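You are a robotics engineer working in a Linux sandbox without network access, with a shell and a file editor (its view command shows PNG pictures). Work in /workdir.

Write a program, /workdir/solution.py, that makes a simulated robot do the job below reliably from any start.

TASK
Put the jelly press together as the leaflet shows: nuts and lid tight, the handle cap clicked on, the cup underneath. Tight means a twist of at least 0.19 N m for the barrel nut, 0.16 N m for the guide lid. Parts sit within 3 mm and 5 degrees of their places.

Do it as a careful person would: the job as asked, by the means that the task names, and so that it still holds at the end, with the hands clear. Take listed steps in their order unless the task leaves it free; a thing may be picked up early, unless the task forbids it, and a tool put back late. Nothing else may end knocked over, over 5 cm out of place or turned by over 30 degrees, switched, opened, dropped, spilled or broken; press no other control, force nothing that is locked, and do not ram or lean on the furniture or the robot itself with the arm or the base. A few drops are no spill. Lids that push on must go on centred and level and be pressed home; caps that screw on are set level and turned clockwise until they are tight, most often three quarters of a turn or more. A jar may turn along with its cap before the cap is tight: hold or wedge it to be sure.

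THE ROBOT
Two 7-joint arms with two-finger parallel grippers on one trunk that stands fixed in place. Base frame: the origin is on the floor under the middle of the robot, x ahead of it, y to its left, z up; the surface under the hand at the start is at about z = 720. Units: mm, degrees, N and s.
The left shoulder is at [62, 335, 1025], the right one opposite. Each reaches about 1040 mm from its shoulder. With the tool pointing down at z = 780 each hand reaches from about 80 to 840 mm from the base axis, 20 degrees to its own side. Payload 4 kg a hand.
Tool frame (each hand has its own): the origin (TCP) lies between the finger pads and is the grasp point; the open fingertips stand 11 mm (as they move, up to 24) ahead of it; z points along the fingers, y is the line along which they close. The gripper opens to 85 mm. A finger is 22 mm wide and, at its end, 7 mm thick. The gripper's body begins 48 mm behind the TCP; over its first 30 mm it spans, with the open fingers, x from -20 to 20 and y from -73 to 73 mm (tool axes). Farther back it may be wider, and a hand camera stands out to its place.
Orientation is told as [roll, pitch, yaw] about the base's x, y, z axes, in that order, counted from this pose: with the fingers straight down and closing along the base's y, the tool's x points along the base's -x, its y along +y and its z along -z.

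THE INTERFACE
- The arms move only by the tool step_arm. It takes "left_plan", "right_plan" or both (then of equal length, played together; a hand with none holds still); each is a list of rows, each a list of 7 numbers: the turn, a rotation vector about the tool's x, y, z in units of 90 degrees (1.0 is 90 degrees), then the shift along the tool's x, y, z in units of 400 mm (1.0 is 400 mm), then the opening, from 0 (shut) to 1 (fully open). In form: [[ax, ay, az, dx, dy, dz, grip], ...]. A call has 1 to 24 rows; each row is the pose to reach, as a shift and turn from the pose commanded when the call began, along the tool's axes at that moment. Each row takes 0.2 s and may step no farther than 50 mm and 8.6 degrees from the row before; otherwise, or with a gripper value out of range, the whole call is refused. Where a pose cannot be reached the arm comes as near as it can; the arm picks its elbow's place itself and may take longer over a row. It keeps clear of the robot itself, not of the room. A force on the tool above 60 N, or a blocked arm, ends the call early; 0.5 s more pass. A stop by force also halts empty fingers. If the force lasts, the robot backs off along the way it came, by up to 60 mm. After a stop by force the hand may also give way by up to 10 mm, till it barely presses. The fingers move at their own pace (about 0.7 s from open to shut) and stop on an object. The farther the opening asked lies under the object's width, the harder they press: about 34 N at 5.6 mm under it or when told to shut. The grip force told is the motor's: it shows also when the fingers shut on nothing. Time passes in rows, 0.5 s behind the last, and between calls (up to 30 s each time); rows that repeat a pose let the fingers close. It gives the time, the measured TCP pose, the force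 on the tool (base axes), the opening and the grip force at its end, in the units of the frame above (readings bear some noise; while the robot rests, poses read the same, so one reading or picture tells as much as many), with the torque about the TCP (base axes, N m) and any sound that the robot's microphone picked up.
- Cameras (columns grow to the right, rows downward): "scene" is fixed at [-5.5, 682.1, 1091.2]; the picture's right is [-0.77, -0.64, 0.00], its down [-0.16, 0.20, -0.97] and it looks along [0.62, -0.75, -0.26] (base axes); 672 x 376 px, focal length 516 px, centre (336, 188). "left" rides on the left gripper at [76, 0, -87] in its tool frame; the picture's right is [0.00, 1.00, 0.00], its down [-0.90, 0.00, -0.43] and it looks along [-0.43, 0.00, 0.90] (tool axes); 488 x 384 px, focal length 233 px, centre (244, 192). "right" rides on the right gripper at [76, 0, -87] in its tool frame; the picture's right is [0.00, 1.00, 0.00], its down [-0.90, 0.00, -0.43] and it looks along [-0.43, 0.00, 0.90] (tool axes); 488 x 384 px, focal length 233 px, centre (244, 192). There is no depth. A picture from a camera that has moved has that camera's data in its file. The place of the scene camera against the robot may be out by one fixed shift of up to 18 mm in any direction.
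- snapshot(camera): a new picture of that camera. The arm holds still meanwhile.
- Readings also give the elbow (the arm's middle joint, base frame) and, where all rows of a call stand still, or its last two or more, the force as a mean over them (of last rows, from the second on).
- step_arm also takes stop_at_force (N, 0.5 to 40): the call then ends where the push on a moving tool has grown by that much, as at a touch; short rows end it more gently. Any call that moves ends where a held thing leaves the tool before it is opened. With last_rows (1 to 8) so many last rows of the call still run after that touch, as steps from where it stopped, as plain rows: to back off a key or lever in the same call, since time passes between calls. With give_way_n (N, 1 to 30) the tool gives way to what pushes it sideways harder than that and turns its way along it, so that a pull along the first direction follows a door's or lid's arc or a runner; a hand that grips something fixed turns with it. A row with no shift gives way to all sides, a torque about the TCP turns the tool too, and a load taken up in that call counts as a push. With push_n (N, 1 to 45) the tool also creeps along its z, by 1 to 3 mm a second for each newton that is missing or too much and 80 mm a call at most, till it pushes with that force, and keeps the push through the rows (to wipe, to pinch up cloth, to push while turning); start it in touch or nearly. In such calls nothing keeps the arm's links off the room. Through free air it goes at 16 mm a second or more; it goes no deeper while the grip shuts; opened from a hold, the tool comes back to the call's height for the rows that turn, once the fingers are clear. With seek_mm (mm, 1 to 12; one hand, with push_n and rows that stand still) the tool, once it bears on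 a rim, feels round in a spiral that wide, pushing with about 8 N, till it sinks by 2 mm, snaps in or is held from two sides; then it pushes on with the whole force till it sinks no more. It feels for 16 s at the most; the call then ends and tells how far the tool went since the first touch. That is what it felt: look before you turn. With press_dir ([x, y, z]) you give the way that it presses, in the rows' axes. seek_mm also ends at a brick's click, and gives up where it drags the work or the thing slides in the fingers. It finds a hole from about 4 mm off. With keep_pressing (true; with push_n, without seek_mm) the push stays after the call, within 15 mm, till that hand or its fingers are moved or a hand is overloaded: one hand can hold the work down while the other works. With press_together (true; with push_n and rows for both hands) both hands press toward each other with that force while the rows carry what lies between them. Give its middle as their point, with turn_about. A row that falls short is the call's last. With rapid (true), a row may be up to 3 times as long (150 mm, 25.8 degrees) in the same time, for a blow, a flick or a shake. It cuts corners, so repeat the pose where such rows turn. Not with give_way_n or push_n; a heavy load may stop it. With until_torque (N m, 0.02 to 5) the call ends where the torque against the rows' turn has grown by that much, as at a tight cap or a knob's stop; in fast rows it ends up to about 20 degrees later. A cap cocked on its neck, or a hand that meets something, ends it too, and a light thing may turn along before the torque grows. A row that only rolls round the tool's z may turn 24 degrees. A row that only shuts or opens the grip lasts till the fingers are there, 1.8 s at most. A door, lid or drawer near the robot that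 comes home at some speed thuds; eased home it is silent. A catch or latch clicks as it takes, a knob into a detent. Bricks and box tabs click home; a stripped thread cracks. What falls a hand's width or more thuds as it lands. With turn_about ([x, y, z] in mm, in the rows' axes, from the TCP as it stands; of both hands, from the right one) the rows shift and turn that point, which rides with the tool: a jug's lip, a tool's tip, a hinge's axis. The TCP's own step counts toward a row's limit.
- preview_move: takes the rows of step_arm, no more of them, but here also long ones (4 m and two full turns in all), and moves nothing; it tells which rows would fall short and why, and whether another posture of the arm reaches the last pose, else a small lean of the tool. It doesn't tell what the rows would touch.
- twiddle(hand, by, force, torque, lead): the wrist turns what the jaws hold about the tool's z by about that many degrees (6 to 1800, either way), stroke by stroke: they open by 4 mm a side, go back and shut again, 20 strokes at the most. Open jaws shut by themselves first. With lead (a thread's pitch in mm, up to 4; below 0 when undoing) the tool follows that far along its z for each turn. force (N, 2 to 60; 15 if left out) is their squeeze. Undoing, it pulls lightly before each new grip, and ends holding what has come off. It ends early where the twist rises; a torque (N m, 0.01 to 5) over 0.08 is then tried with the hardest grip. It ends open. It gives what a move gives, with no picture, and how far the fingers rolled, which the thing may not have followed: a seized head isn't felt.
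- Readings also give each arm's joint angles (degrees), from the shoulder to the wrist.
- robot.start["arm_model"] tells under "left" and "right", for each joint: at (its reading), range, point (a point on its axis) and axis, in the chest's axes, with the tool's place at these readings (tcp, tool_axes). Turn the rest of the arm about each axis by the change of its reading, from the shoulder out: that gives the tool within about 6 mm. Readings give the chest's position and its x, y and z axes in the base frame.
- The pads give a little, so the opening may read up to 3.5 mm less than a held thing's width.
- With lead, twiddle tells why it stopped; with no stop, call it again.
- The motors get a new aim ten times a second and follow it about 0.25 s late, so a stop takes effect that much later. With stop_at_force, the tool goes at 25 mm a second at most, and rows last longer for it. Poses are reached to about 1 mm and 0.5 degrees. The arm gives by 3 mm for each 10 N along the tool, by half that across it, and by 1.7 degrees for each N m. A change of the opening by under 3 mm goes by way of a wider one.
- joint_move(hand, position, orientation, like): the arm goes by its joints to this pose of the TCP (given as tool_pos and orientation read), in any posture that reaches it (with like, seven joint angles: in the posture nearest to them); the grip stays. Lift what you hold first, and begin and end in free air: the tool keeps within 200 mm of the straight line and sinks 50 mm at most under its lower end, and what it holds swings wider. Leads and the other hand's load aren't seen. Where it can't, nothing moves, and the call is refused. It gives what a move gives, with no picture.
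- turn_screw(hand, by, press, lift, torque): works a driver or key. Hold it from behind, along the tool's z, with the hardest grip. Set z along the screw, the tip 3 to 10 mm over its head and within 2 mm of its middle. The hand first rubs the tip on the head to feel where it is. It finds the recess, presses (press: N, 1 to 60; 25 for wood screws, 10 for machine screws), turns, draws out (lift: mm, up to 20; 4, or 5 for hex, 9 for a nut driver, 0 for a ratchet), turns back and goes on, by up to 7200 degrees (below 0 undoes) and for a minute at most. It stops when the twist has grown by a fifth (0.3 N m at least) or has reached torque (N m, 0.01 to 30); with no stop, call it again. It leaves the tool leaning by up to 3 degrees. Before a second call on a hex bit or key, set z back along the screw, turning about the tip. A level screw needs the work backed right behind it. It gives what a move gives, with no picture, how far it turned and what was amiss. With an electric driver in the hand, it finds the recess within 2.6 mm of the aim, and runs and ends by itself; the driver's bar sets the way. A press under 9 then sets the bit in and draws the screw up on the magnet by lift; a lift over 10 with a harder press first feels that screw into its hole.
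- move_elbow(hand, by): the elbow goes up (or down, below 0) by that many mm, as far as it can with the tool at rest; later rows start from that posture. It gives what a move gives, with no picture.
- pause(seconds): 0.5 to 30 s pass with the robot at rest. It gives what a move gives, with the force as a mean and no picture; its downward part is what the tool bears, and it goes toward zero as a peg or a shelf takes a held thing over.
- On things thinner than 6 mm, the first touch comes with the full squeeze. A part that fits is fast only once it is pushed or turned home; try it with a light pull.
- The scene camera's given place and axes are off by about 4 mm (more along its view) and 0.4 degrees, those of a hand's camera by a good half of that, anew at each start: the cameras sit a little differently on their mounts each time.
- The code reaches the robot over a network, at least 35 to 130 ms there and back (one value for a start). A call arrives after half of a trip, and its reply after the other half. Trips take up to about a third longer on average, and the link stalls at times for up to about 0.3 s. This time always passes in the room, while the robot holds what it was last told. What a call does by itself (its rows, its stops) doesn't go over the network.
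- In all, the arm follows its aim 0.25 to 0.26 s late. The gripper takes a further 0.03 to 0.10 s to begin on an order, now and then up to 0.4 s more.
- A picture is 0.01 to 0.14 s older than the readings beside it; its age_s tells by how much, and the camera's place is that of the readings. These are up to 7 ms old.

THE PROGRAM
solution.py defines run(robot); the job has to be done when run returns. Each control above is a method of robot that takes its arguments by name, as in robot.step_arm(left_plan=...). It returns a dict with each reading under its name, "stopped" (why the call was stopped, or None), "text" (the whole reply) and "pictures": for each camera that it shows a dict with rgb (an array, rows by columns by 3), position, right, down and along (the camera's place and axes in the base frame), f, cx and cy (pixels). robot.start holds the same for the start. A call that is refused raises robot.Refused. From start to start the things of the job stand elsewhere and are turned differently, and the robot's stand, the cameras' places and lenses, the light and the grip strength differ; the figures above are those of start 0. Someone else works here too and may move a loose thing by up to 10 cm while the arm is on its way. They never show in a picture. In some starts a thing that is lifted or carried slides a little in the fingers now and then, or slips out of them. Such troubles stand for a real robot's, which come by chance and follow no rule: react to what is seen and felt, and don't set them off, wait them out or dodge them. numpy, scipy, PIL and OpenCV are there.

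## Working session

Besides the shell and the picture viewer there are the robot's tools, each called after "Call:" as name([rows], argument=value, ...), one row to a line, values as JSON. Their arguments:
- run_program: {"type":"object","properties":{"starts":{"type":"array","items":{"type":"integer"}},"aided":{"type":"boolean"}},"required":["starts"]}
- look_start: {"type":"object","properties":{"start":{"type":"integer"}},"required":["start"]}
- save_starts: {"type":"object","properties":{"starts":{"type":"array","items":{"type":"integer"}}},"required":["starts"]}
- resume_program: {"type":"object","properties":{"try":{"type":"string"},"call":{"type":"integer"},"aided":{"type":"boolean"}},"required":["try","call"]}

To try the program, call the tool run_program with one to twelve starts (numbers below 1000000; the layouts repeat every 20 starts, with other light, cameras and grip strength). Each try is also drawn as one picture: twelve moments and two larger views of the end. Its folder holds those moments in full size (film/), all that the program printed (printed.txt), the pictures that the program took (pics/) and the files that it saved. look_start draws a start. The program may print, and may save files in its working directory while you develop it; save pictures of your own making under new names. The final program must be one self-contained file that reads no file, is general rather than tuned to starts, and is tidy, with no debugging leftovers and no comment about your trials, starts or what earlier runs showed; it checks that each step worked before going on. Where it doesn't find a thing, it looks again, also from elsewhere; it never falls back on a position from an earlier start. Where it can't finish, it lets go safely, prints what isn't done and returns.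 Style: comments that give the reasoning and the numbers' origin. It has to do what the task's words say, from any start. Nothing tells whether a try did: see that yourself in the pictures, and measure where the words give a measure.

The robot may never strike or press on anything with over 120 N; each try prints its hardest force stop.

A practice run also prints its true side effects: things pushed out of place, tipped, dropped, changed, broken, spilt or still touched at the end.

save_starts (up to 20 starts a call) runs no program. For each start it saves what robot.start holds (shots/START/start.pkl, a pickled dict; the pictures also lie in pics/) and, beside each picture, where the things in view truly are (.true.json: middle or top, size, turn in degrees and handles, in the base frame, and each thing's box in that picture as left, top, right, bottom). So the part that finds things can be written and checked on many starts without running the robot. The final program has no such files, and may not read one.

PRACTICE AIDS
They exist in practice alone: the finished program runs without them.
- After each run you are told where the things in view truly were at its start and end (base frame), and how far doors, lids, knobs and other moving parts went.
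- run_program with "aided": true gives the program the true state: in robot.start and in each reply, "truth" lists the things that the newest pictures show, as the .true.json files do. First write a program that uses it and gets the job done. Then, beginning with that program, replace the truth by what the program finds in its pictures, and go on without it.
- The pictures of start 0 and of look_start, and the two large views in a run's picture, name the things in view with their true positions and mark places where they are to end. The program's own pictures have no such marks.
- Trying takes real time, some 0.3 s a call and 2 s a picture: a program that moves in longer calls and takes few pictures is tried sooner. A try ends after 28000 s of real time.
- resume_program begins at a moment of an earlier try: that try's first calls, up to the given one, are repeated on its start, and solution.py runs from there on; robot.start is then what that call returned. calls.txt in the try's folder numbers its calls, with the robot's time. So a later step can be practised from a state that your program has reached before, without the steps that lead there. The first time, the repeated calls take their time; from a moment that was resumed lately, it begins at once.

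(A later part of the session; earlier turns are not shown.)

```bash
cd /workdir; cat tools/mont.py; cat tools/layouts2.py; ls view; ls start0 start0/pics; ls shots/0 shots/0/pics
```

```text
import sys,glob
from PIL import Image, ImageDraw
# usage: mont.py out cols scale crop(l,t,r,b or -) rot files...
out,cols,sc,crop,rot=sys.argv[1],int(sys.argv[2]),float(sys.argv[3]),sys.argv[4],int(sys.argv[5])
fs=sys.argv[6:]
ims=[]
for f in fs:
    im=Image.open(f).convert('RGB')
    if crop!='-': im=im.crop(tuple(int(v) for v in crop.split(',')))
    if rot: im=im.rotate(180)
    im=im.resize((int(im.width*sc),int(im.height*sc)),Image.LANCZOS)
    ImageDraw.Draw(im).text((3,3),f.split('/')[-1],fill=(255,255,0))
    ims.append(im)
w=max(i.width for i in ims);h=max(i.height for i in ims)
W=Image.new('RGB',(w*cols,h*((len(ims)+cols-1)//cols)))
for i,im in enumerate(ims): W.paste(im,((i%cols)*w,(i//cols)*h))
W.save(out)
import json,pickle,glob
import numpy as np
ab={'press stand':'ST','catch cup':'cup','press barrel':'bar','pierced basket':'bsk','plunger':'plg','handle bar':'hb','barrel nut':'nut','guide lid':'lid','handle cap':'cap','leaflet':'LF','red tape gun':'gun','label feeder':'feed'}
for s in range(20):
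    d=pickle.load(open(f'shots/{s}/start.pkl','rb'))
    things={}
    for c in ['scene','left','right']:
        for t in json.load(open(f'shots/{s}/pics/000_{c}.true.json'))['things']:
            things[(t['name'],tuple(t['centre']))]=t
    print(s,' '.join('%s(%d,%d%s)'%(ab[n],c[0],c[1],(',%d'%t['yaw'] if ab[n] in('ST','cup','bar','hb','LF') else '')) for (n,c),t in things.items() if n in ab), set((t['tilt'],t['foot_top_z'][0]) for (n,c),t in things.items() if n in ab))
a.png
b.png
leaf.png
scenes0.png
scenes10.png
start0:
pics

start0/pics:
000_left.json
000_left.png
000_right.json
000_right.png
000_scene.json
000_scene.png
shots/0:
pics
start.pkl

shots/0/pics:
000_left.json
000_left.png
000_left.true.json
000_right.json
000_right.png
000_right.true.json
000_scene.json
000_scene.png
000_scene.true.json
```

```bash
cd /workdir; python tools/mont.py view/a.png 2 2 - 1 runs/009_start4/pics/275_right.png runs/009_start4/pics/280_right.png runs/009_start4/pics/282_right.png runs/009_start4/pics/286_right.png; python tools/layouts2.py
```

```text
0 ST(500,68,-90) cup(318,-54,-17) bar(525,244,-3) bsk(354,228) plg(614,166) hb(345,103,-81) nut(634,40) nut(287,45) lid(565,-86) cap(605,113) gun(422,373) feed(651,376) {(0, 720.0)}
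1 ST(578,13,-135) cup(419,-51,130) bar(728,92,-57) bsk(543,153) plg(594,-163) hb(488,215,-145) nut(602,234) nut(402,87) lid(508,-150) cap(351,44) LF(775,-170,-135) gun(739,284) {(0, 720.0)}
2 ST(498,74,-89) cup(339,-88,26) bar(541,232,-21) bsk(318,258) plg(453,-137) hb(302,128,-11) nut(477,-62) nut(328,59) lid(576,-77) cap(607,114) gun(421,373) LF(747,74,-91) feed(651,376) {(0, 720.0)}
3 ST(568,15,94) cup(411,-147,78) bar(547,200,-5) bsk(366,208) plg(531,-146) hb(372,44,-88) nut(420,-13) nut(445,119) lid(698,-171) cap(362,-54) gun(471,323) feed(701,326) {(0, 720.0)}
4 ST(450,18,-90) cup(282,-120,91) bar(489,183,177) bsk(278,202) plg(449,-110) hb(289,99,-53) nut(257,14) nut(302,18) lid(579,-114) cap(205,31) gun(372,323) feed(601,326) LF(733,27,-89) {(0, 720.0)}
5 ST(544,57,179) cup(314,-35,-4) bar(575,223,-27) bsk(378,113) plg(404,-54) hb(284,91,-94) nut(355,202) nut(437,-120) lid(588,-83) cap(308,229) gun(422,373) {(0, 720.0)}
6 ST(539,11,-97) cup(360,-147,-94) bar(548,176,-19) bsk(345,26) plg(473,-158) hb(351,193,-125) nut(387,98) nut(314,94) lid(554,-142) cap(269,167) gun(421,323) feed(651,326) {(0, 720.0)}
7 ST(500,18,-90) cup(330,-124,126) bar(534,182,154) bsk(334,170) plg(494,-154) hb(351,-7,25) nut(360,79) nut(419,185) lid(576,-155) cap(420,-172) gun(421,323) feed(651,326) LF(738,31,-93) {(0, 720.0)}
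8 ST(450,68,-90) cup(296,-53,153) bar(514,214,6) bsk(353,238) plg(384,-107) hb(218,-26,-92) nut(259,152) nut(566,-39) lid(489,-87) cap(329,81) LF(719,81,-92) gun(372,373) feed(601,376) {(0, 720.0)}
9 ST(504,135,-79) cup(334,-18,-128) bar(474,290,0) bsk(316,317) plg(436,-23) hb(361,106,-76) nut(630,103) nut(320,242) lid(573,-34) cap(361,190) gun(421,423) feed(651,426) LF(769,128,-90) {(0, 720.0)}
10 ST(561,-25,-93) cup(358,-179,154) bar(548,135,5) bsk(407,88) plg(450,-219) hb(343,-52,-87) nut(656,-197) nut(562,-148) lid(554,-210) cap(398,161) gun(471,273) feed(701,276) {(0, 720.0)}
11 ST(584,99,-90) cup(436,-40,33) bar(588,-42,-6) bsk(454,175) plg(733,-15) hb(558,267,9) nut(397,139) nut(644,304) lid(668,234) cap(477,238) gun(522,423) feed(751,426) {(0, 720.0)}
12 ST(638,119,-83) cup(479,-29,-86) bar(645,295,-9) bsk(470,170) plg(392,175) hb(404,80,29) nut(455,295) nut(480,91) lid(635,-50) cap(435,248) gun(522,423) feed(751,426) {(0, 720.0)}
13 ST(628,129,-88) cup(469,-30,-90) bar(641,297,1) bsk(435,310) plg(503,49) hb(416,65,95) nut(504,304) nut(616,-48) lid(700,-15) cap(505,150) gun(522,423) feed(751,426) {(0, 720.0)}
14 ST(468,-52,-77) cup(395,-223,-89) bar(564,123,17) bsk(368,107) plg(622,-24) hb(297,-123,125) nut(312,-21) nut(604,-92) lid(580,-203) cap(290,133) gun(421,273) feed(651,276) LF(781,-16,-91) {(0, 720.0)}
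15 ST(454,3,-85) cup(257,-144,46) bar(519,189,6) bsk(304,177) plg(378,-140) hb(276,-22,0) nut(369,139) nut(588,-50) lid(523,-141) cap(571,81) gun(371,323) feed(601,326) LF(756,37,-91) {(0, 720.0)}
16 ST(518,22,-173) cup(358,-136,-92) bar(428,182,-159) bsk(363,30) plg(491,-122) hb(441,-138,89) nut(293,50) nut(315,105) lid(585,-154) cap(396,-67) gun(422,323) feed(651,326) LF(748,37,-90) {(0, 720.0)}
17 ST(500,68,-90) cup(338,-46,52) bar(522,246,1) bsk(387,216) plg(507,-115) hb(308,240,90) nut(636,137) nut(441,-111) lid(602,-89) cap(319,133) gun(421,373) feed(651,376) LF(783,82,-93) {(0, 720.0)}
18 ST(450,-32,-90) cup(296,-143,-95) bar(477,135,18) bsk(263,153) plg(425,-184) hb(265,-22,-84) nut(572,-56) nut(336,-74) lid(554,-174) cap(576,14) LF(719,-28,-90) gun(371,273) feed(601,276) {(0, 720.0)}
19 ST(576,17,-138) cup(375,35,118) bar(699,139,-56) bsk(601,252) plg(736,-27) hb(444,115,149) nut(422,-37) nut(506,191) lid(570,-196) cap(477,155) LF(796,-184,-136) {(0, 720.0)}
```

View /workdir/view/a.png

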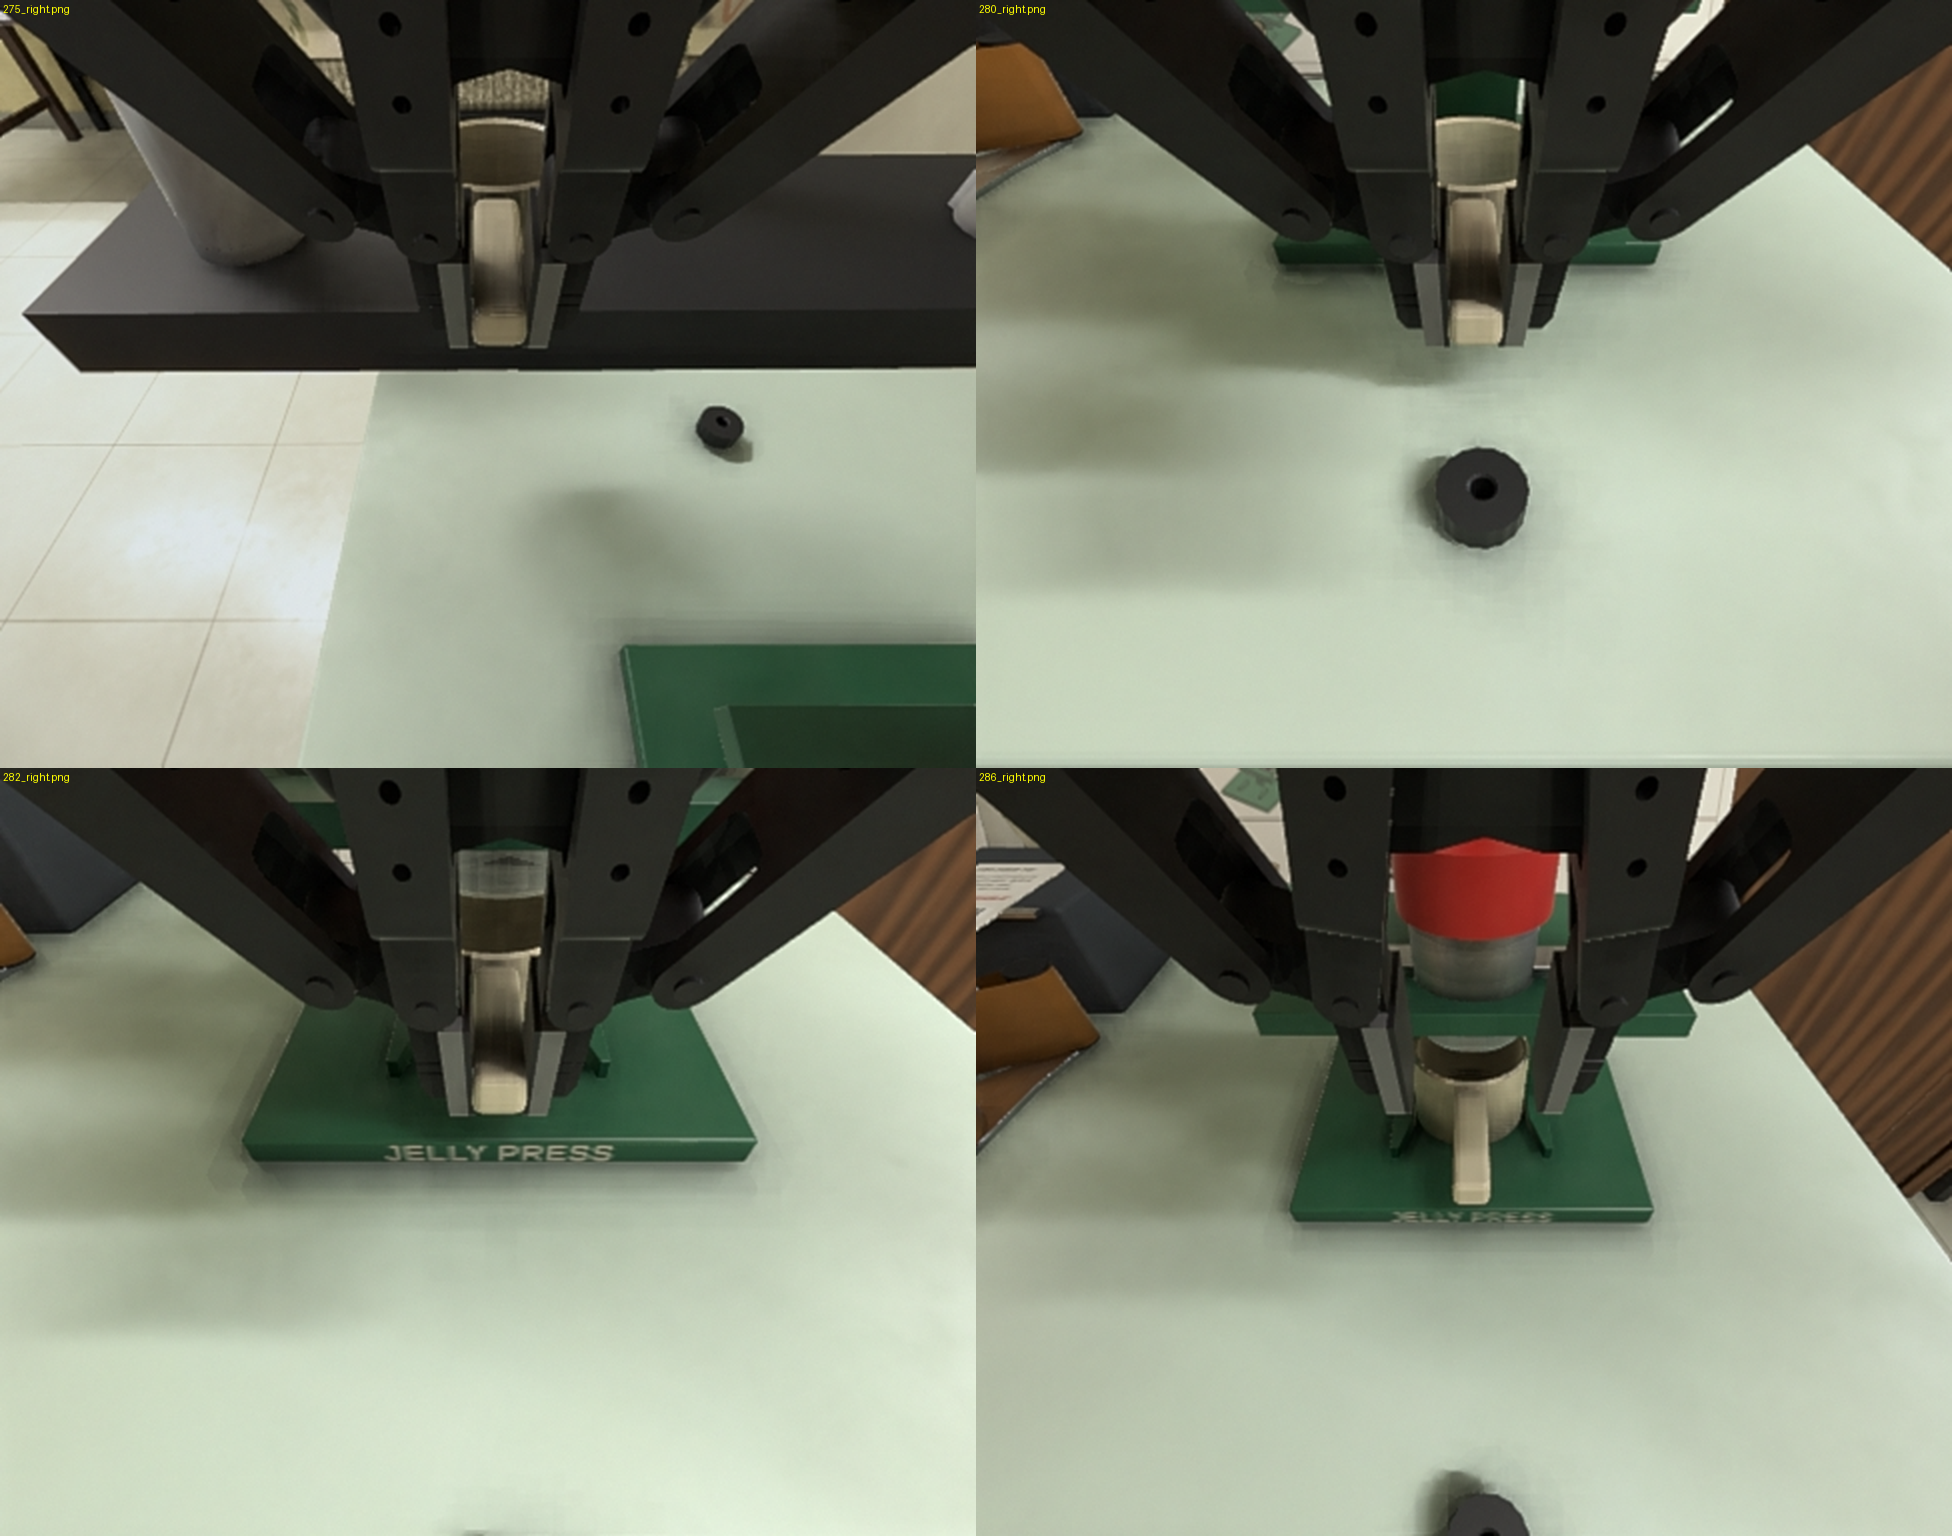

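View /workdir/runs/009_start4/film.png

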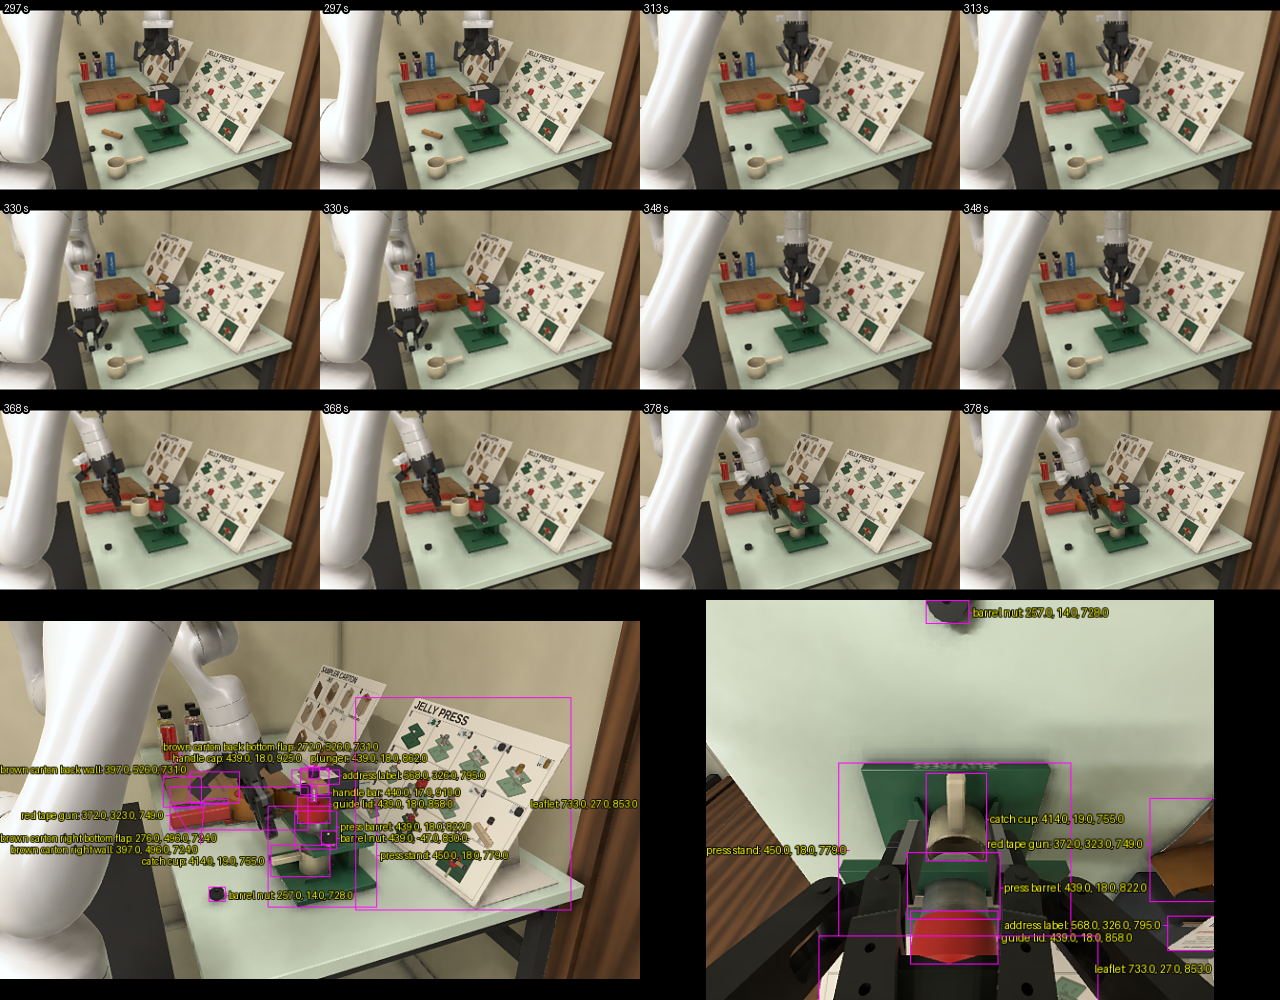

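```bash
cd /workdir; cat explore3.py; ls runs/004_start4/pics | grep png | tr '\n' ' '; ls runs/003_start2/pics | grep png | tr '\n' ' '; cat tools/dims2.py; cat tools/ba.py
```

```text
def look(A, tgt, dist, pitch, yaw, tag='', safe=None):
    p = lookpose(tgt, dist, pitch, yaw); o = np.array([0, pitch, yaw])
    if A.reach(p, o) > 715: print('skip', tag, pitch, yaw); return
    if safe:
        A.move([A.p[0], A.p[1], max(safe, A.p[2])], unwind=False); A.move([p[0], p[1], max(safe, p[2])], o, rstep=7.5)
    A.move(p, o, rstep=7.5)
    e0 = (A.p-p).round(1), wrap(A.o-o).round(1)
    A.fine(p, o, 1)
    A.snap()
    print(tag, pitch, yaw, 'err', *e0, '->', (A.p-p).round(1), wrap(A.o-o).round(1), A.q, A.bot.r['time'])
def run(robot):
    B = Bot(robot); L = Arm(B, 'left'); A = Arm(B, 'right')
    r = robot.preview_move(right_plan=[[0,0,0,-0.5,0.2,0.2,1],[0,0,1,-1,0.2,0.2,1]]); print(r)
    r = robot.preview_move(right_plan=[[0,0,0,-0.1,0.2,0.2,1]]); print(r)
    L.move([300, 450, 1100], [0,0,-90])
    for yaw, pitch, d in [(0,-20,260),(-45,0,230),(-90,-15,260),(-135,10,230),(180,10,250),(135,10,230),(90,-25,260),(90,15,200)]:
        look(A, [440,18,800], d, pitch, yaw, 'stand', safe=None)
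    for name, tgt, d, vs in [('lid',(579,-114,740),150,[(90,-20),(180,15),(-90,0)]),('plunger',(449,-110,800),200,[(-90,0),(0,-30),(90,-30)]),('cup',(282,-120,745),170,[(90,-15),(-90,-10),(180,20)]),
                         ('nuts',(280,16,730),140,[(180,20),(90,-20),(-90,-20)]),('cap',(205,31,730),140,[(-90,-20),(90,-20)]),('bar',(289,99,730),150,[(-90,-20),(180,10)])]:
        for yaw, pitch in vs: look(A, tgt, d, pitch, yaw, name, safe=930)
    A.move([A.p[0], A.p[1], 1000]); A.move([300,-450,1100], [0,0,90])
    for yaw, pitch, d in [(-90,-20,260),(180,5,250),(90,-10,230),(45,10,220)]:
        look(L, [440,18,800], d, pitch, yaw, 'stand', safe=None)
    for name, tgt, d, vs in [('barrel',(489,183,755),175,[(90,10),(180,-5),(-90,-20),(30,-20)]),('basket',(278,202,760),160,[(90,-20),(180,20),(-90,-20)])]:
        for yaw, pitch in vs: look(L, tgt, d, pitch, yaw, name, safe=930)
    L.move([L.p[0], L.p[1], 1000]); L.move([330,-40,900], [0,0,90])
    for g in (1, .7, .5, .3, .12, 0):
        L.move(g=g, hold=3); L.snap(); print(g, L.st())
000_left.png 000_right.png 000_scene.png 008_right.png 012_right.png 015_right.png 019_right.png 022_right.png 026_right.png 029_right.png 033_right.png 039_right.png 045_right.png 051_right.png 057_right.png 063_right.png 071_right.png 076_right.png 084_right.png 091_right.png 097_right.png 105_right.png 112_right.png 118_right.png 125_right.png 132_right.png 138_right.png 144_left.png 147_left.png 151_left.png 154_left.png 159_left.png 165_left.png 171_left.png 178_left.png 183_left.png 189_left.png 194_left.png 200_left.png 202_left.png 204_left.png 206_left.png 208_left.png 210_left.png 000_left.png 000_right.png 000_scene.png 004_right.png 006_right.png 008_right.png 012_right.png 014_right.png 017_right.png 020_right.png 022_right.png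 027_right.png 030_right.png 033_right.png 035_right.png 039_right.png 042_right.png 045_right.png 048_right.png 050_right.png 052_right.png 056_right.png 058_right.png 061_right.png 063_right.png 069_left.png 071_left.png 075_left.png 078_left.png 081_left.png import sys; sys.path.insert(0,'tools')
from dimfit import *
from models_dev import *
import pickle,glob
fs=[f for f in sorted(glob.glob('runs/004_start4/pics/*.png')) if '000_' not in f]
W=[V(f) for f in fs]
ps=dict(x=440,y=18,z=720,yaw=-90,bw=85,bf=-65,bb=85,bh=12,tw=82,tf=-34,tb=79,t0=87,t1=97,hr=25.8,cw=25,cf=55,cb=79,sx=66,sr=3,sh=119)
cam={'left':np.zeros(6),'right':np.zeros(6)}
vs=W[0:8]+W[24:28]
it=(stand,ps,['x','y','yaw'],vs)
fit([it],cam,['right','left'],Ls=(8,6,4,3,3,2,2))
it=(stand,ps,[k for k in ps if k not in('z','sr','sh')],vs)
fit([it],cam,['right','left'],Ls=(2,2,2,1.5,1.5))
sheet([draw(it,x,cam,size=440) for x in it[3]],4,'view/a.png')
pickle.dump((ps,cam),open('tools/st.pkl','wb'))
import sys; sys.path.insert(0,'tools')
from dimfit import *
import glob, itertools
from scipy.optimize import least_squares
run,side=sys.argv[1],sys.argv[2]
fs=[f for f in sorted(glob.glob(f'runs/{run}/pics/*{side}.png'))]
if len(sys.argv)>3: fs=fs[int(sys.argv[3]):int(sys.argv[4])]
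W=[V(f) for f in fs]
sift=cv2.SIFT_create(contrastThreshold=0.02,enable_precise_upscale=True)
K=[]
for v in W:
    g=cv2.cvtColor(v.rgb,cv2.COLOR_RGB2GRAY)
    yy,xx=np.mgrid[:384,:488]; m=~fingers(np.c_[xx.ravel(),yy.ravel()]).reshape(384,488)
    k,d=sift.detectAndCompute(g,m.astype(np.uint8)); K.append((np.array([x.pt for x in k]),d))
def rays(v,uv,c):
    C,R=v.pose(c); x=(uv-[v.cx,v.cy])/v.f; y=x.copy()
    for _ in range(6): y=x/(1+c[6]/100+c[7]/100*(y*y).sum(1))[:,None]
    d=np.c_[y,np.ones(len(y))]@R.T
    return C,d/np.linalg.norm(d,axis=1)[:,None]
def err(i,j,a,b,c):
    C1,d1=rays(W[i],a,c);C2,d2=rays(W[j],b,c)
    n=np.cross(d1,d2);nn=np.linalg.norm(n,axis=1);B=C2-C1
    t1=(np.cross(B,d2)*n).sum(1)/nn**2;t2=(np.cross(B,d1)*n).sum(1)/nn**2
    return (n@B)/nn/np.hypot(t1,t2)*232,t1
M=[];bf=cv2.BFMatcher()
for i,j in itertools.combinations(range(len(W)),2):
    if K[i][1] is None or K[j][1] is None or len(K[j][1])<2 or np.linalg.norm(W[i].C-W[j].C)<20: continue
    m=[x for x,y in bf.knnMatch(K[i][1],K[j][1],k=2) if x.distance<.65*y.distance]
    if len(m)<4: continue
    a=K[i][0][[x.queryIdx for x in m]];b=K[j][0][[x.trainIdx for x in m]]
    e,t=err(i,j,a,b,np.zeros(8));ok=(abs(e)<6)&(t>60)&(t<1500)
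    if ok.sum()>=4: M.append((i,j,a[ok],b[ok]))
print(len(M),sum(len(m[2]) for m in M))
for free in (6,7,8):
    f=lambda x:np.concatenate([err(*m,np.r_[x,np.zeros(8-free)])[0] for m in M]+[x[:6]/[30,30,30,3,3,3]])
    r=least_squares(f,np.zeros(free),loss='cauchy',f_scale=.4)
    print(free,r.x.round(2),'cost',round(r.cost,1),'med',np.median(abs(r.fun)).round(3),'sd',(np.sqrt(np.diag(np.linalg.inv(r.jac.T@r.jac)))*.4).round(2))
```

```bash
cd /workdir; python - <<'E'
from PIL import Image
import numpy as np
fs=['runs/004_start4/pics/%s.png'%n for n in '008_right 012_right 015_right 033_right'.split()]
W=Image.new('RGB',(1800,1400))
for i,f in enumerate(fs):
    im=Image.open(f).convert('RGB').crop((124,70,364,257)).rotate(180).resize((900,700),Image.BICUBIC)
    a=(255*(np.array(im)/255.)**.6).astype('uint8')
    W.paste(Image.fromarray(a),(i%2*900,i//2*700))
W.save('view/a.png')
E
```

```text
(no output)
```

View /workdir/view/a.png

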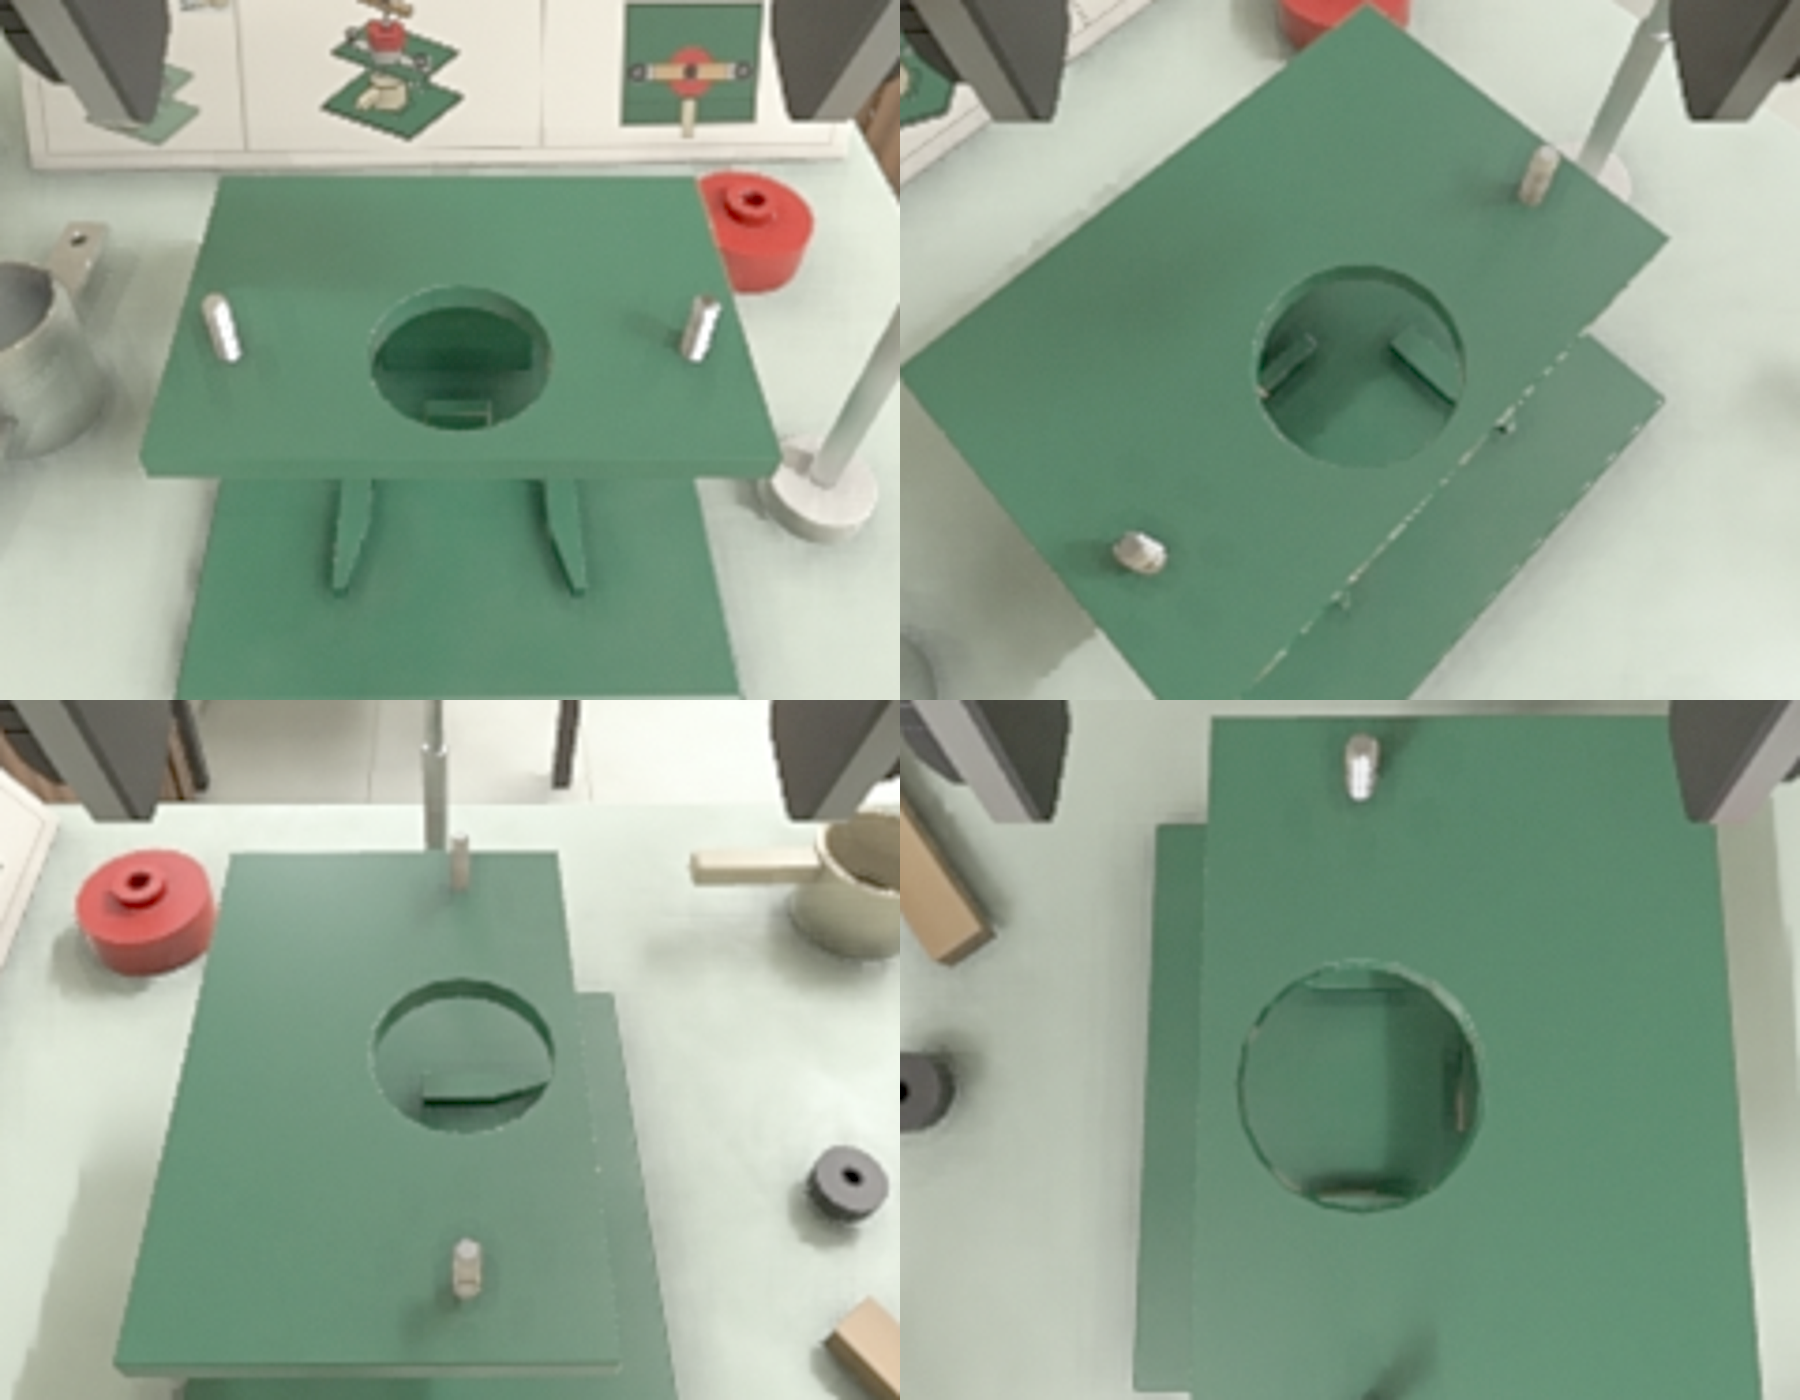

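```bash
cd /workdir; cat exp6.py exp7.py; cut -c1-220 runs/007_start4/printed.txt | head -60; python - <<'E'
import pickle
d=pickle.load(open('shots/3/start.pkl','rb'))
print([k for k in d]); print(d['text'][:1500])
for j in d['arm_model']['left']['joints'] if 'joints' in d['arm_model']['left'] else [d['arm_model']['left']]: print(j)
E
```

```text
def extra(r):
    keys=[k for k in r if not k.startswith(('left_','right_','chest','stopped')) and k not in('text','pictures','time') and 'joints allow' not in k]
    return {k:r[k] for k in keys}
def say(A,tag): print(tag,A.st()[:170],extra(A.bot.r))
def spin(A, deg, g, dz=0, step=24, hold=0, **kw):
    n=max(1,math.ceil(abs(deg)/step))
    rows=[[0,0,deg*(i+1)/n/90,0,0,dz*(i+1)/n/400,g] for i in range(n)]
    rows+=[rows[-1]]*hold
    r=A.bot.call('step_arm',**{A.side+'_plan':rows},**kw); A.g=g
    say(A,' spin %d'%deg); return r
def grip(A,g):
    r=A.bot.call('step_arm',**{A.side+'_plan':[[0,0,0,0,0,0,g]]}); A.g=g; say(A,' grip')
def down(A, dz, **kw):
    r=A.move(A.p-[0,0,dz], unwind=False, **kw); say(A,' down'); return r
def settle(A,p,o):
    for k in range(4):
        e=p-A.p
        if np.linalg.norm(e[:2])<.45 and abs(wrap(o-A.o)).max()<.35: break
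        A.move(A.p+.5*e, A.o+.6*wrap(o-A.o), unwind=False)
def pick(A,xy,z,w,yaw,zc):
    o=np.array([0,0,yaw*1.])
    A.move([*A.p[:2],max(zc,A.p[2])],unwind=False)
    A.move([*xy,zc],o,g=w/85)
    A.move([*xy,720+z],o,step=30); settle(A,np.array([*xy,720+z]),o)
    off=A.p-[*xy,720]; off=A.R.T@off; off[1]=0
    grip(A,0); A.move([*xy,zc],o,step=35); A.snap()
    return off
H=np.array([439.6,17.7])
def over(A,z,off,yaw):
    o=np.array([0,0,yaw*1.]); t=np.array([*H,720+z])+ori2R(o)@off
    A.move([*t[:2],A.p[2]],o); A.move(t,o,step=20); settle(A,t,o); say(A,'over %s'%t); A.snap()
def run(robot):
    B = Bot(robot); L = Arm(B, 'left'); A = Arm(B, 'right'); A.g=0
    r=B.call('pause',seconds=.5); say(A,'pause')
    r=B.call('twiddle',hand='right',by=60,lead=1,torque=0.3); say(A,'twiddle'); A.g=A.w/85
    off=pick(A,(277.55,201.45),70,65,-90,930)
    over(A,136,off,-90); down(A,46,step=5,stop_at_force=6); grip(A,.7); 
    off=pick(A,(448,-110.67),100,40,-90,990)
    over(A,148,off,-90); down(A,76,step=5,stop_at_force=6); grip(A,.5)
    A.move(A.p+[0,0,90],g=1); A.snap()
    off=pick(A,(578.42,-114.46),50,45,-90,990)
    over(A,215,off,-90); down(A,105,step=5,stop_at_force=6); A.snap()
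    for k in range(6):
        r=spin(A,200,0,dz=200/360*2,until_torque=0.08)
        if r['stopped']: break
        grip(A,.4); spin(A,-200,.4); grip(A,0)
    for k in range(8):
        spin(A,4,0,step=2)
        if abs(A.T[2])>.2: break
    r=B.call('twiddle',hand='right',by=60,lead=2,torque=0.25); say(A,'twiddle'); A.g=A.w/85
    A.move(A.p+[0,0,90]); A.move(g=1); A.snap()
def run(robot):
    B = Bot(robot); L = Arm(B, 'left'); A = Arm(B, 'right'); A.g=1
    o=np.array([0,0,-90.])
    A.move([*H,900],o,g=.85); settle(A,np.array([*H,900]),o)
    down(A,40,step=2,stop_at_force=3); A.snap()
    A.move(A.p+[0,0,1.5],unwind=False); say(A,'up')
    grip(A,0); A.snap()
    r=B.call('twiddle',hand='right',by=60,lead=3,torque=0.25); say(A,'twiddle .25')
    r=B.call('twiddle',hand='right',by=60,lead=3,torque=0.35); say(A,'twiddle .35')
    grip(A,0)
    for k in range(3):
        spin(A,30,0,step=2,until_torque=0.3)
        spin(A,-2,0)
    for t in (.5,.7,.9,1.2):
        r=B.call('twiddle',hand='right',by=60,lead=3,torque=t,force=40); say(A,'twiddle %s'%t)
    A.snap()
pause t172.9 p[439.0, -48.0, 849.9] o[-0.4, 0.2, -132.6] F[-3.1, 1.2, 0.4] T[0.13, 0.0, 0.02] w23.4 gf23.1 stop=None {}
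twiddle t184.2 p[439.0, -47.8, 849.9] o[-0.3, -0.1, -135.9] F[-0.2, 0.1, -0.8] T[-0.02, 0.02, -0.03] w35.8 gf0.1 stop=the twist at the wrist rose to the torque asked for {'fingers rolled': 1.0, 'strokes': 2}
 grip t194.1 p[277.5, 201.1, 790.6] o[-0.1, -0.1, -89.9] F[-0.1, -0.3, -0.4] T[-0.02, 0.03, -0.02] w42.6 gf22.3 stop=None {}
over [439.6         17.24991342 926.79997806] t201.4 p[439.3, 17.2, 926.8] o[0.2, 0.4, -89.8] F[-1.3, -0.2, -1.9] T[0.01, 0.03, 0.0] w42.6 gf22.7 stop=None {}
 down t204.2 p[438.7, 17.0, 880.3] o[0.1, -0.1, -89.8] F[0.2, 0.6, -1.7] T[0.02, 0.01, 0.01] w42.6 gf22.6 stop=None {}
 grip t205.2 p[438.3, 16.5, 880.3] o[0.1, -0.1, -89.8] F[0.1, 0.6, 1.0] T[-0.01, -0.02, 0.03] w59.4 gf0.0 stop=None {}
 grip t214.0 p[448.3, -110.8, 819.7] o[0.1, -0.3, -90.0] F[-0.6, -0.6, -0.4] T[0.01, 0.01, -0.01] w10.0 gf23.1 stop=None {}
over [439.6         16.94797756 967.69692815] t219.0 p[439.8, 17.0, 968.4] o[-0.1, 0.1, -90.0] F[0.3, 0.3, -0.5] T[0.02, 0.01, 0.02] w10.0 gf23.5 stop=None {}
 down t223.1 p[440.0, 18.3, 897.9] o[-0.1, 0.0, -90.0] F[-0.4, 0.2, 0.8] T[0.01, -0.02, -0.01] w10.0 gf22.7 stop=stopped in row 16 (right hand): the force on the tool changed b {}
 grip t224.3 p[439.9, 18.3, 897.9] o[-0.1, 0.0, -90.0] F[0.3, 0.1, 0.9] T[0.02, -0.02, -0.03] w43.0 gf0.1 stop=None {}
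 grip t235.9 p[578.4, -113.9, 770.5] o[0.2, -0.2, -90.1] F[-0.7, 0.3, -0.3] T[-0.02, -0.02, 0.03] w22.3 gf22.4 stop=None {}
over [439.6         17.68298785 985.50140766] t245.0 p[440.2, 17.4, 986.4] o[0.4, -0.1, -90.1] F[1.0, -0.1, -0.3] T[0.01, 0.01, -0.04] w22.3 gf22.6 stop=None {}
 down t249.7 p[439.1, 18.7, 898.3] o[0.3, 0.0, -89.6] F[-0.1, 3.0, 0.8] T[0.03, -0.02, -0.01] w22.3 gf22.4 stop=stopped in row 20 (right hand): the force on the tool changed by {}
 spin 200 t253.2 p[439.3, 17.8, 896.9] o[-0.2, 0.3, 70.2] F[-3.1, -0.1, -3.4] T[0.02, 0.04, 0.05] w22.3 gf22.9 stop=None {}
 grip t254.6 p[440.3, 17.9, 898.1] o[-0.3, 0.1, 70.2] F[-0.2, -0.3, 0.2] T[0.03, 0.02, 0.01] w34.1 gf0.1 stop=None {}
 spin -200 t257.8 p[440.1, 17.7, 897.4] o[0.4, -0.4, -89.9] F[0.0, -0.1, -0.2] T[0.01, 0.02, 0.02] w34.1 gf0.1 stop=None {}
 grip t258.9 p[439.4, 18.0, 897.7] o[0.4, -0.3, -89.7] F[-1.4, -0.3, 0.7] T[0.01, 0.03, 0.0] w22.2 gf22.5 stop=None {}
 spin 200 t261.9 p[439.5, 18.5, 896.0] o[-0.3, 0.0, 70.2] F[-1.3, -0.3, 0.1] T[0.05, 0.12, -0.01] w21.4 gf23.0 stop=None {}
 grip t262.9 p[440.5, 18.1, 896.1] o[-0.2, 0.0, 70.2] F[-0.5, -0.2, 0.2] T[0.03, -0.02, -0.03] w33.9 gf0.1 stop=None {}
 spin -200 t266.1 p[440.0, 17.8, 896.6] o[0.4, 0.0, -89.6] F[-0.1, -0.1, 0.2] T[0.0, -0.02, -0.01] w33.6 gf0.0 stop=None {}
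 grip t267.3 p[439.4, 18.0, 896.5] o[0.3, 0.0, -89.7] F[-2.5, -0.6, 0.5] T[0.03, 0.06, -0.01] w21.6 gf22.6 stop=None {}
 spin 200 t270.3 p[439.4, 18.6, 895.0] o[-0.1, 0.0, 70.0] F[0.5, 1.6, 0.0] T[0.11, 0.04, -0.02] w21.6 gf23.1 stop=None {}
 grip t271.2 p[439.4, 17.1, 895.7] o[-0.1, 0.0, 70.0] F[-0.1, -0.2, 0.2] T[-0.02, -0.02, 0.02] w34.9 gf0.1 stop=None {}
 spin -200 t274.4 p[439.5, 17.5, 895.2] o[0.5, -0.1, -89.8] F[0.2, 0.6, -1.2] T[0.03, -0.01, -0.01] w34.9 gf0.1 stop=None {}
 grip t275.8 p[439.2, 17.7, 895.3] o[0.5, -0.1, -89.8] F[0.0, 0.3, 0.6] T[0.04, -0.02, -0.01] w22.1 gf22.6 stop=None {}
 spin 200 t277.9 p[439.2, 18.4, 894.0] o[-0.2, -0.3, 164.7] F[-0.1, -0.5, 0.5] T[-0.1, 0.01, -0.14] w21.4 gf22.3 stop=stopped in row 6 (right hand): the torque grew by the amount a {}
 spin 4 t278.9 p[439.3, 18.4, 894.0] o[-0.2, -0.3, 161.3] F[0.2, -0.6, -0.2] T[0.0, 0.0, 0.17] w21.4 gf22.6 stop=None {}
 spin 4 t279.9 p[439.5, 18.3, 893.9] o[-0.2, -0.3, 157.1] F[-0.1, -0.7, 1.9] T[-0.02, 0.06, 0.17] w21.4 gf22.8 stop=None {}
 spin 4 t280.8 p[439.5, 18.3, 893.8] o[-0.2, -0.3, 153.1] F[-0.2, -0.7, 0.8] T[-0.01, -0.02, 0.18] w22.3 gf23.2 stop=None {}
 spin 4 t281.8 p[439.4, 18.4, 893.8] o[-0.2, -0.3, 149.2] F[0.8, 0.1, 1.1] T[0.01, -0.01, 0.13] w22.3 gf22.7 stop=None {}
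 spin 4 t282.8 p[439.4, 18.4, 893.8] o[-0.2, -0.3, 144.9] F[0.8, 0.6, 0.3] T[-0.02, 0.03, 0.1] w22.3 gf22.5 stop=None {}
 spin 4 t283.8 p[439.6, 18.3, 893.9] o[-0.3, -0.4, 141.0] F[0.1, -0.5, 0.3] T[-0.01, -0.02, 0.08] w21.5 gf22.8 stop=None {}
 spin 4 t284.8 p[439.2, 18.5, 893.8] o[-0.5, -0.3, 137.2] F[2.1, 2.3, -0.9] T[0.03, -0.01, 0.14] w21.3 gf22.3 stop=None {}
 spin 4 t285.8 p[439.2, 18.6, 893.9] o[-0.3, -0.8, 133.1] F[0.9, 2.9, 0.4] T[0.05, -0.06, 0.23] w21.7 gf22.7 stop=None {}
twiddle t293.9 p[439.7, 18.2, 894.0] o[0.1, -0.4, 73.6] F[-0.3, -0.6, 0.2] T[-0.01, 0.01, 0.0] w33.0 gf0.1 stop=None {'fingers rolled': 60.0, 'strokes': 1}
['stopped', 'text', 'time', 'left_tool_pos', 'left_orientation', 'left_wrist_force', 'left_wrist_torque', 'left_gripper_width', 'left_grasp_force', 'left_joint angles', 'left_elbow', 'right_tool_pos', 'right_orientation', 'right_wrist_force', 'right_wrist_torque', 'right_gripper_width', 'right_grasp_force', 'right_joint angles', 'right_elbow', 'chest position', 'chest axes', 'pictures', 'arm_model']
time: 0.0
left_tool_pos: [504.6, 201.4, 1003.3]
left_orientation: [0.0, 0.0, 0.0]
left_wrist_force: [0.2, -0.4, -0.3]
left_wrist_torque: [0.01, 0.04, 0.01]
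left_gripper_width: 85.3
left_grasp_force: 0.0
left_joint angles: [-8.3, 27.8, -38.0, 84.4, 17.4, 73.8, 148.5]
left_elbow: [249.2, 361.9, 1399.2]
right_tool_pos: [418.5, -190.8, 1074.2]
right_orientation: [0.1, -0.1, 0.0]
right_wrist_force: [-0.5, 0.0, 0.0]
right_wrist_torque: [-0.03, 0.02, 0.01]
right_gripper_width: 85.1
right_grasp_force: 0.0
right_joint angles: [-16.9, 15.9, -49.9, 88.7, 12.2, 81.0, 146.2]
right_elbow: [165.5, -367.1, 1431.4]
chest position: [0.2, 0.0, 1024.9]
chest axes: [[1.0, 0.0004, 0.0], [-0.0004, 1.0, 0.0], [0.0, 0.0, 1.0]]
{'at': [-8.27, 27.84, -38.05, 84.36, 17.45, 73.79, 148.55], 'range': [[-175.0, 175.0], [-126.0, 126.0], [-175.0, 175.0], [2.0, 145.0], [-175.0, 175.0], [-117.0, 117.0], [-175.0, 175.0]], 'point': [[60.0, 330.0, -128.4], [59.2, 335.3, 0.0], [155.5, 355.8, 186.0], [250.1, 364.4, 373.9], [418.1, 254.6, 317.5], [504.8, 201.4, 288.0], [504.8, 201.2, 120.5]], 'axis': [[0.0, 0.0, -1.0], [-0.1438, 0.9896, 0.0], [0.4622, 0.0672, 0.8842], [0.4261, 0.8577, -0.2878], [0.8194, -0.5007, -0.2792], [0.5214, 0.8533, 0.0001], [0.0001, 0.0, -1.0]], 'slides': [False, False, False, False, False, False, False], 'tcp': [504.8, 201.3, -21.5], 'tool_axes': [[-1.0, -0.0004, -0.0001], [-0.0004, 1.0, 0.0], [0.0001, 0.0, -1.0]]}
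```

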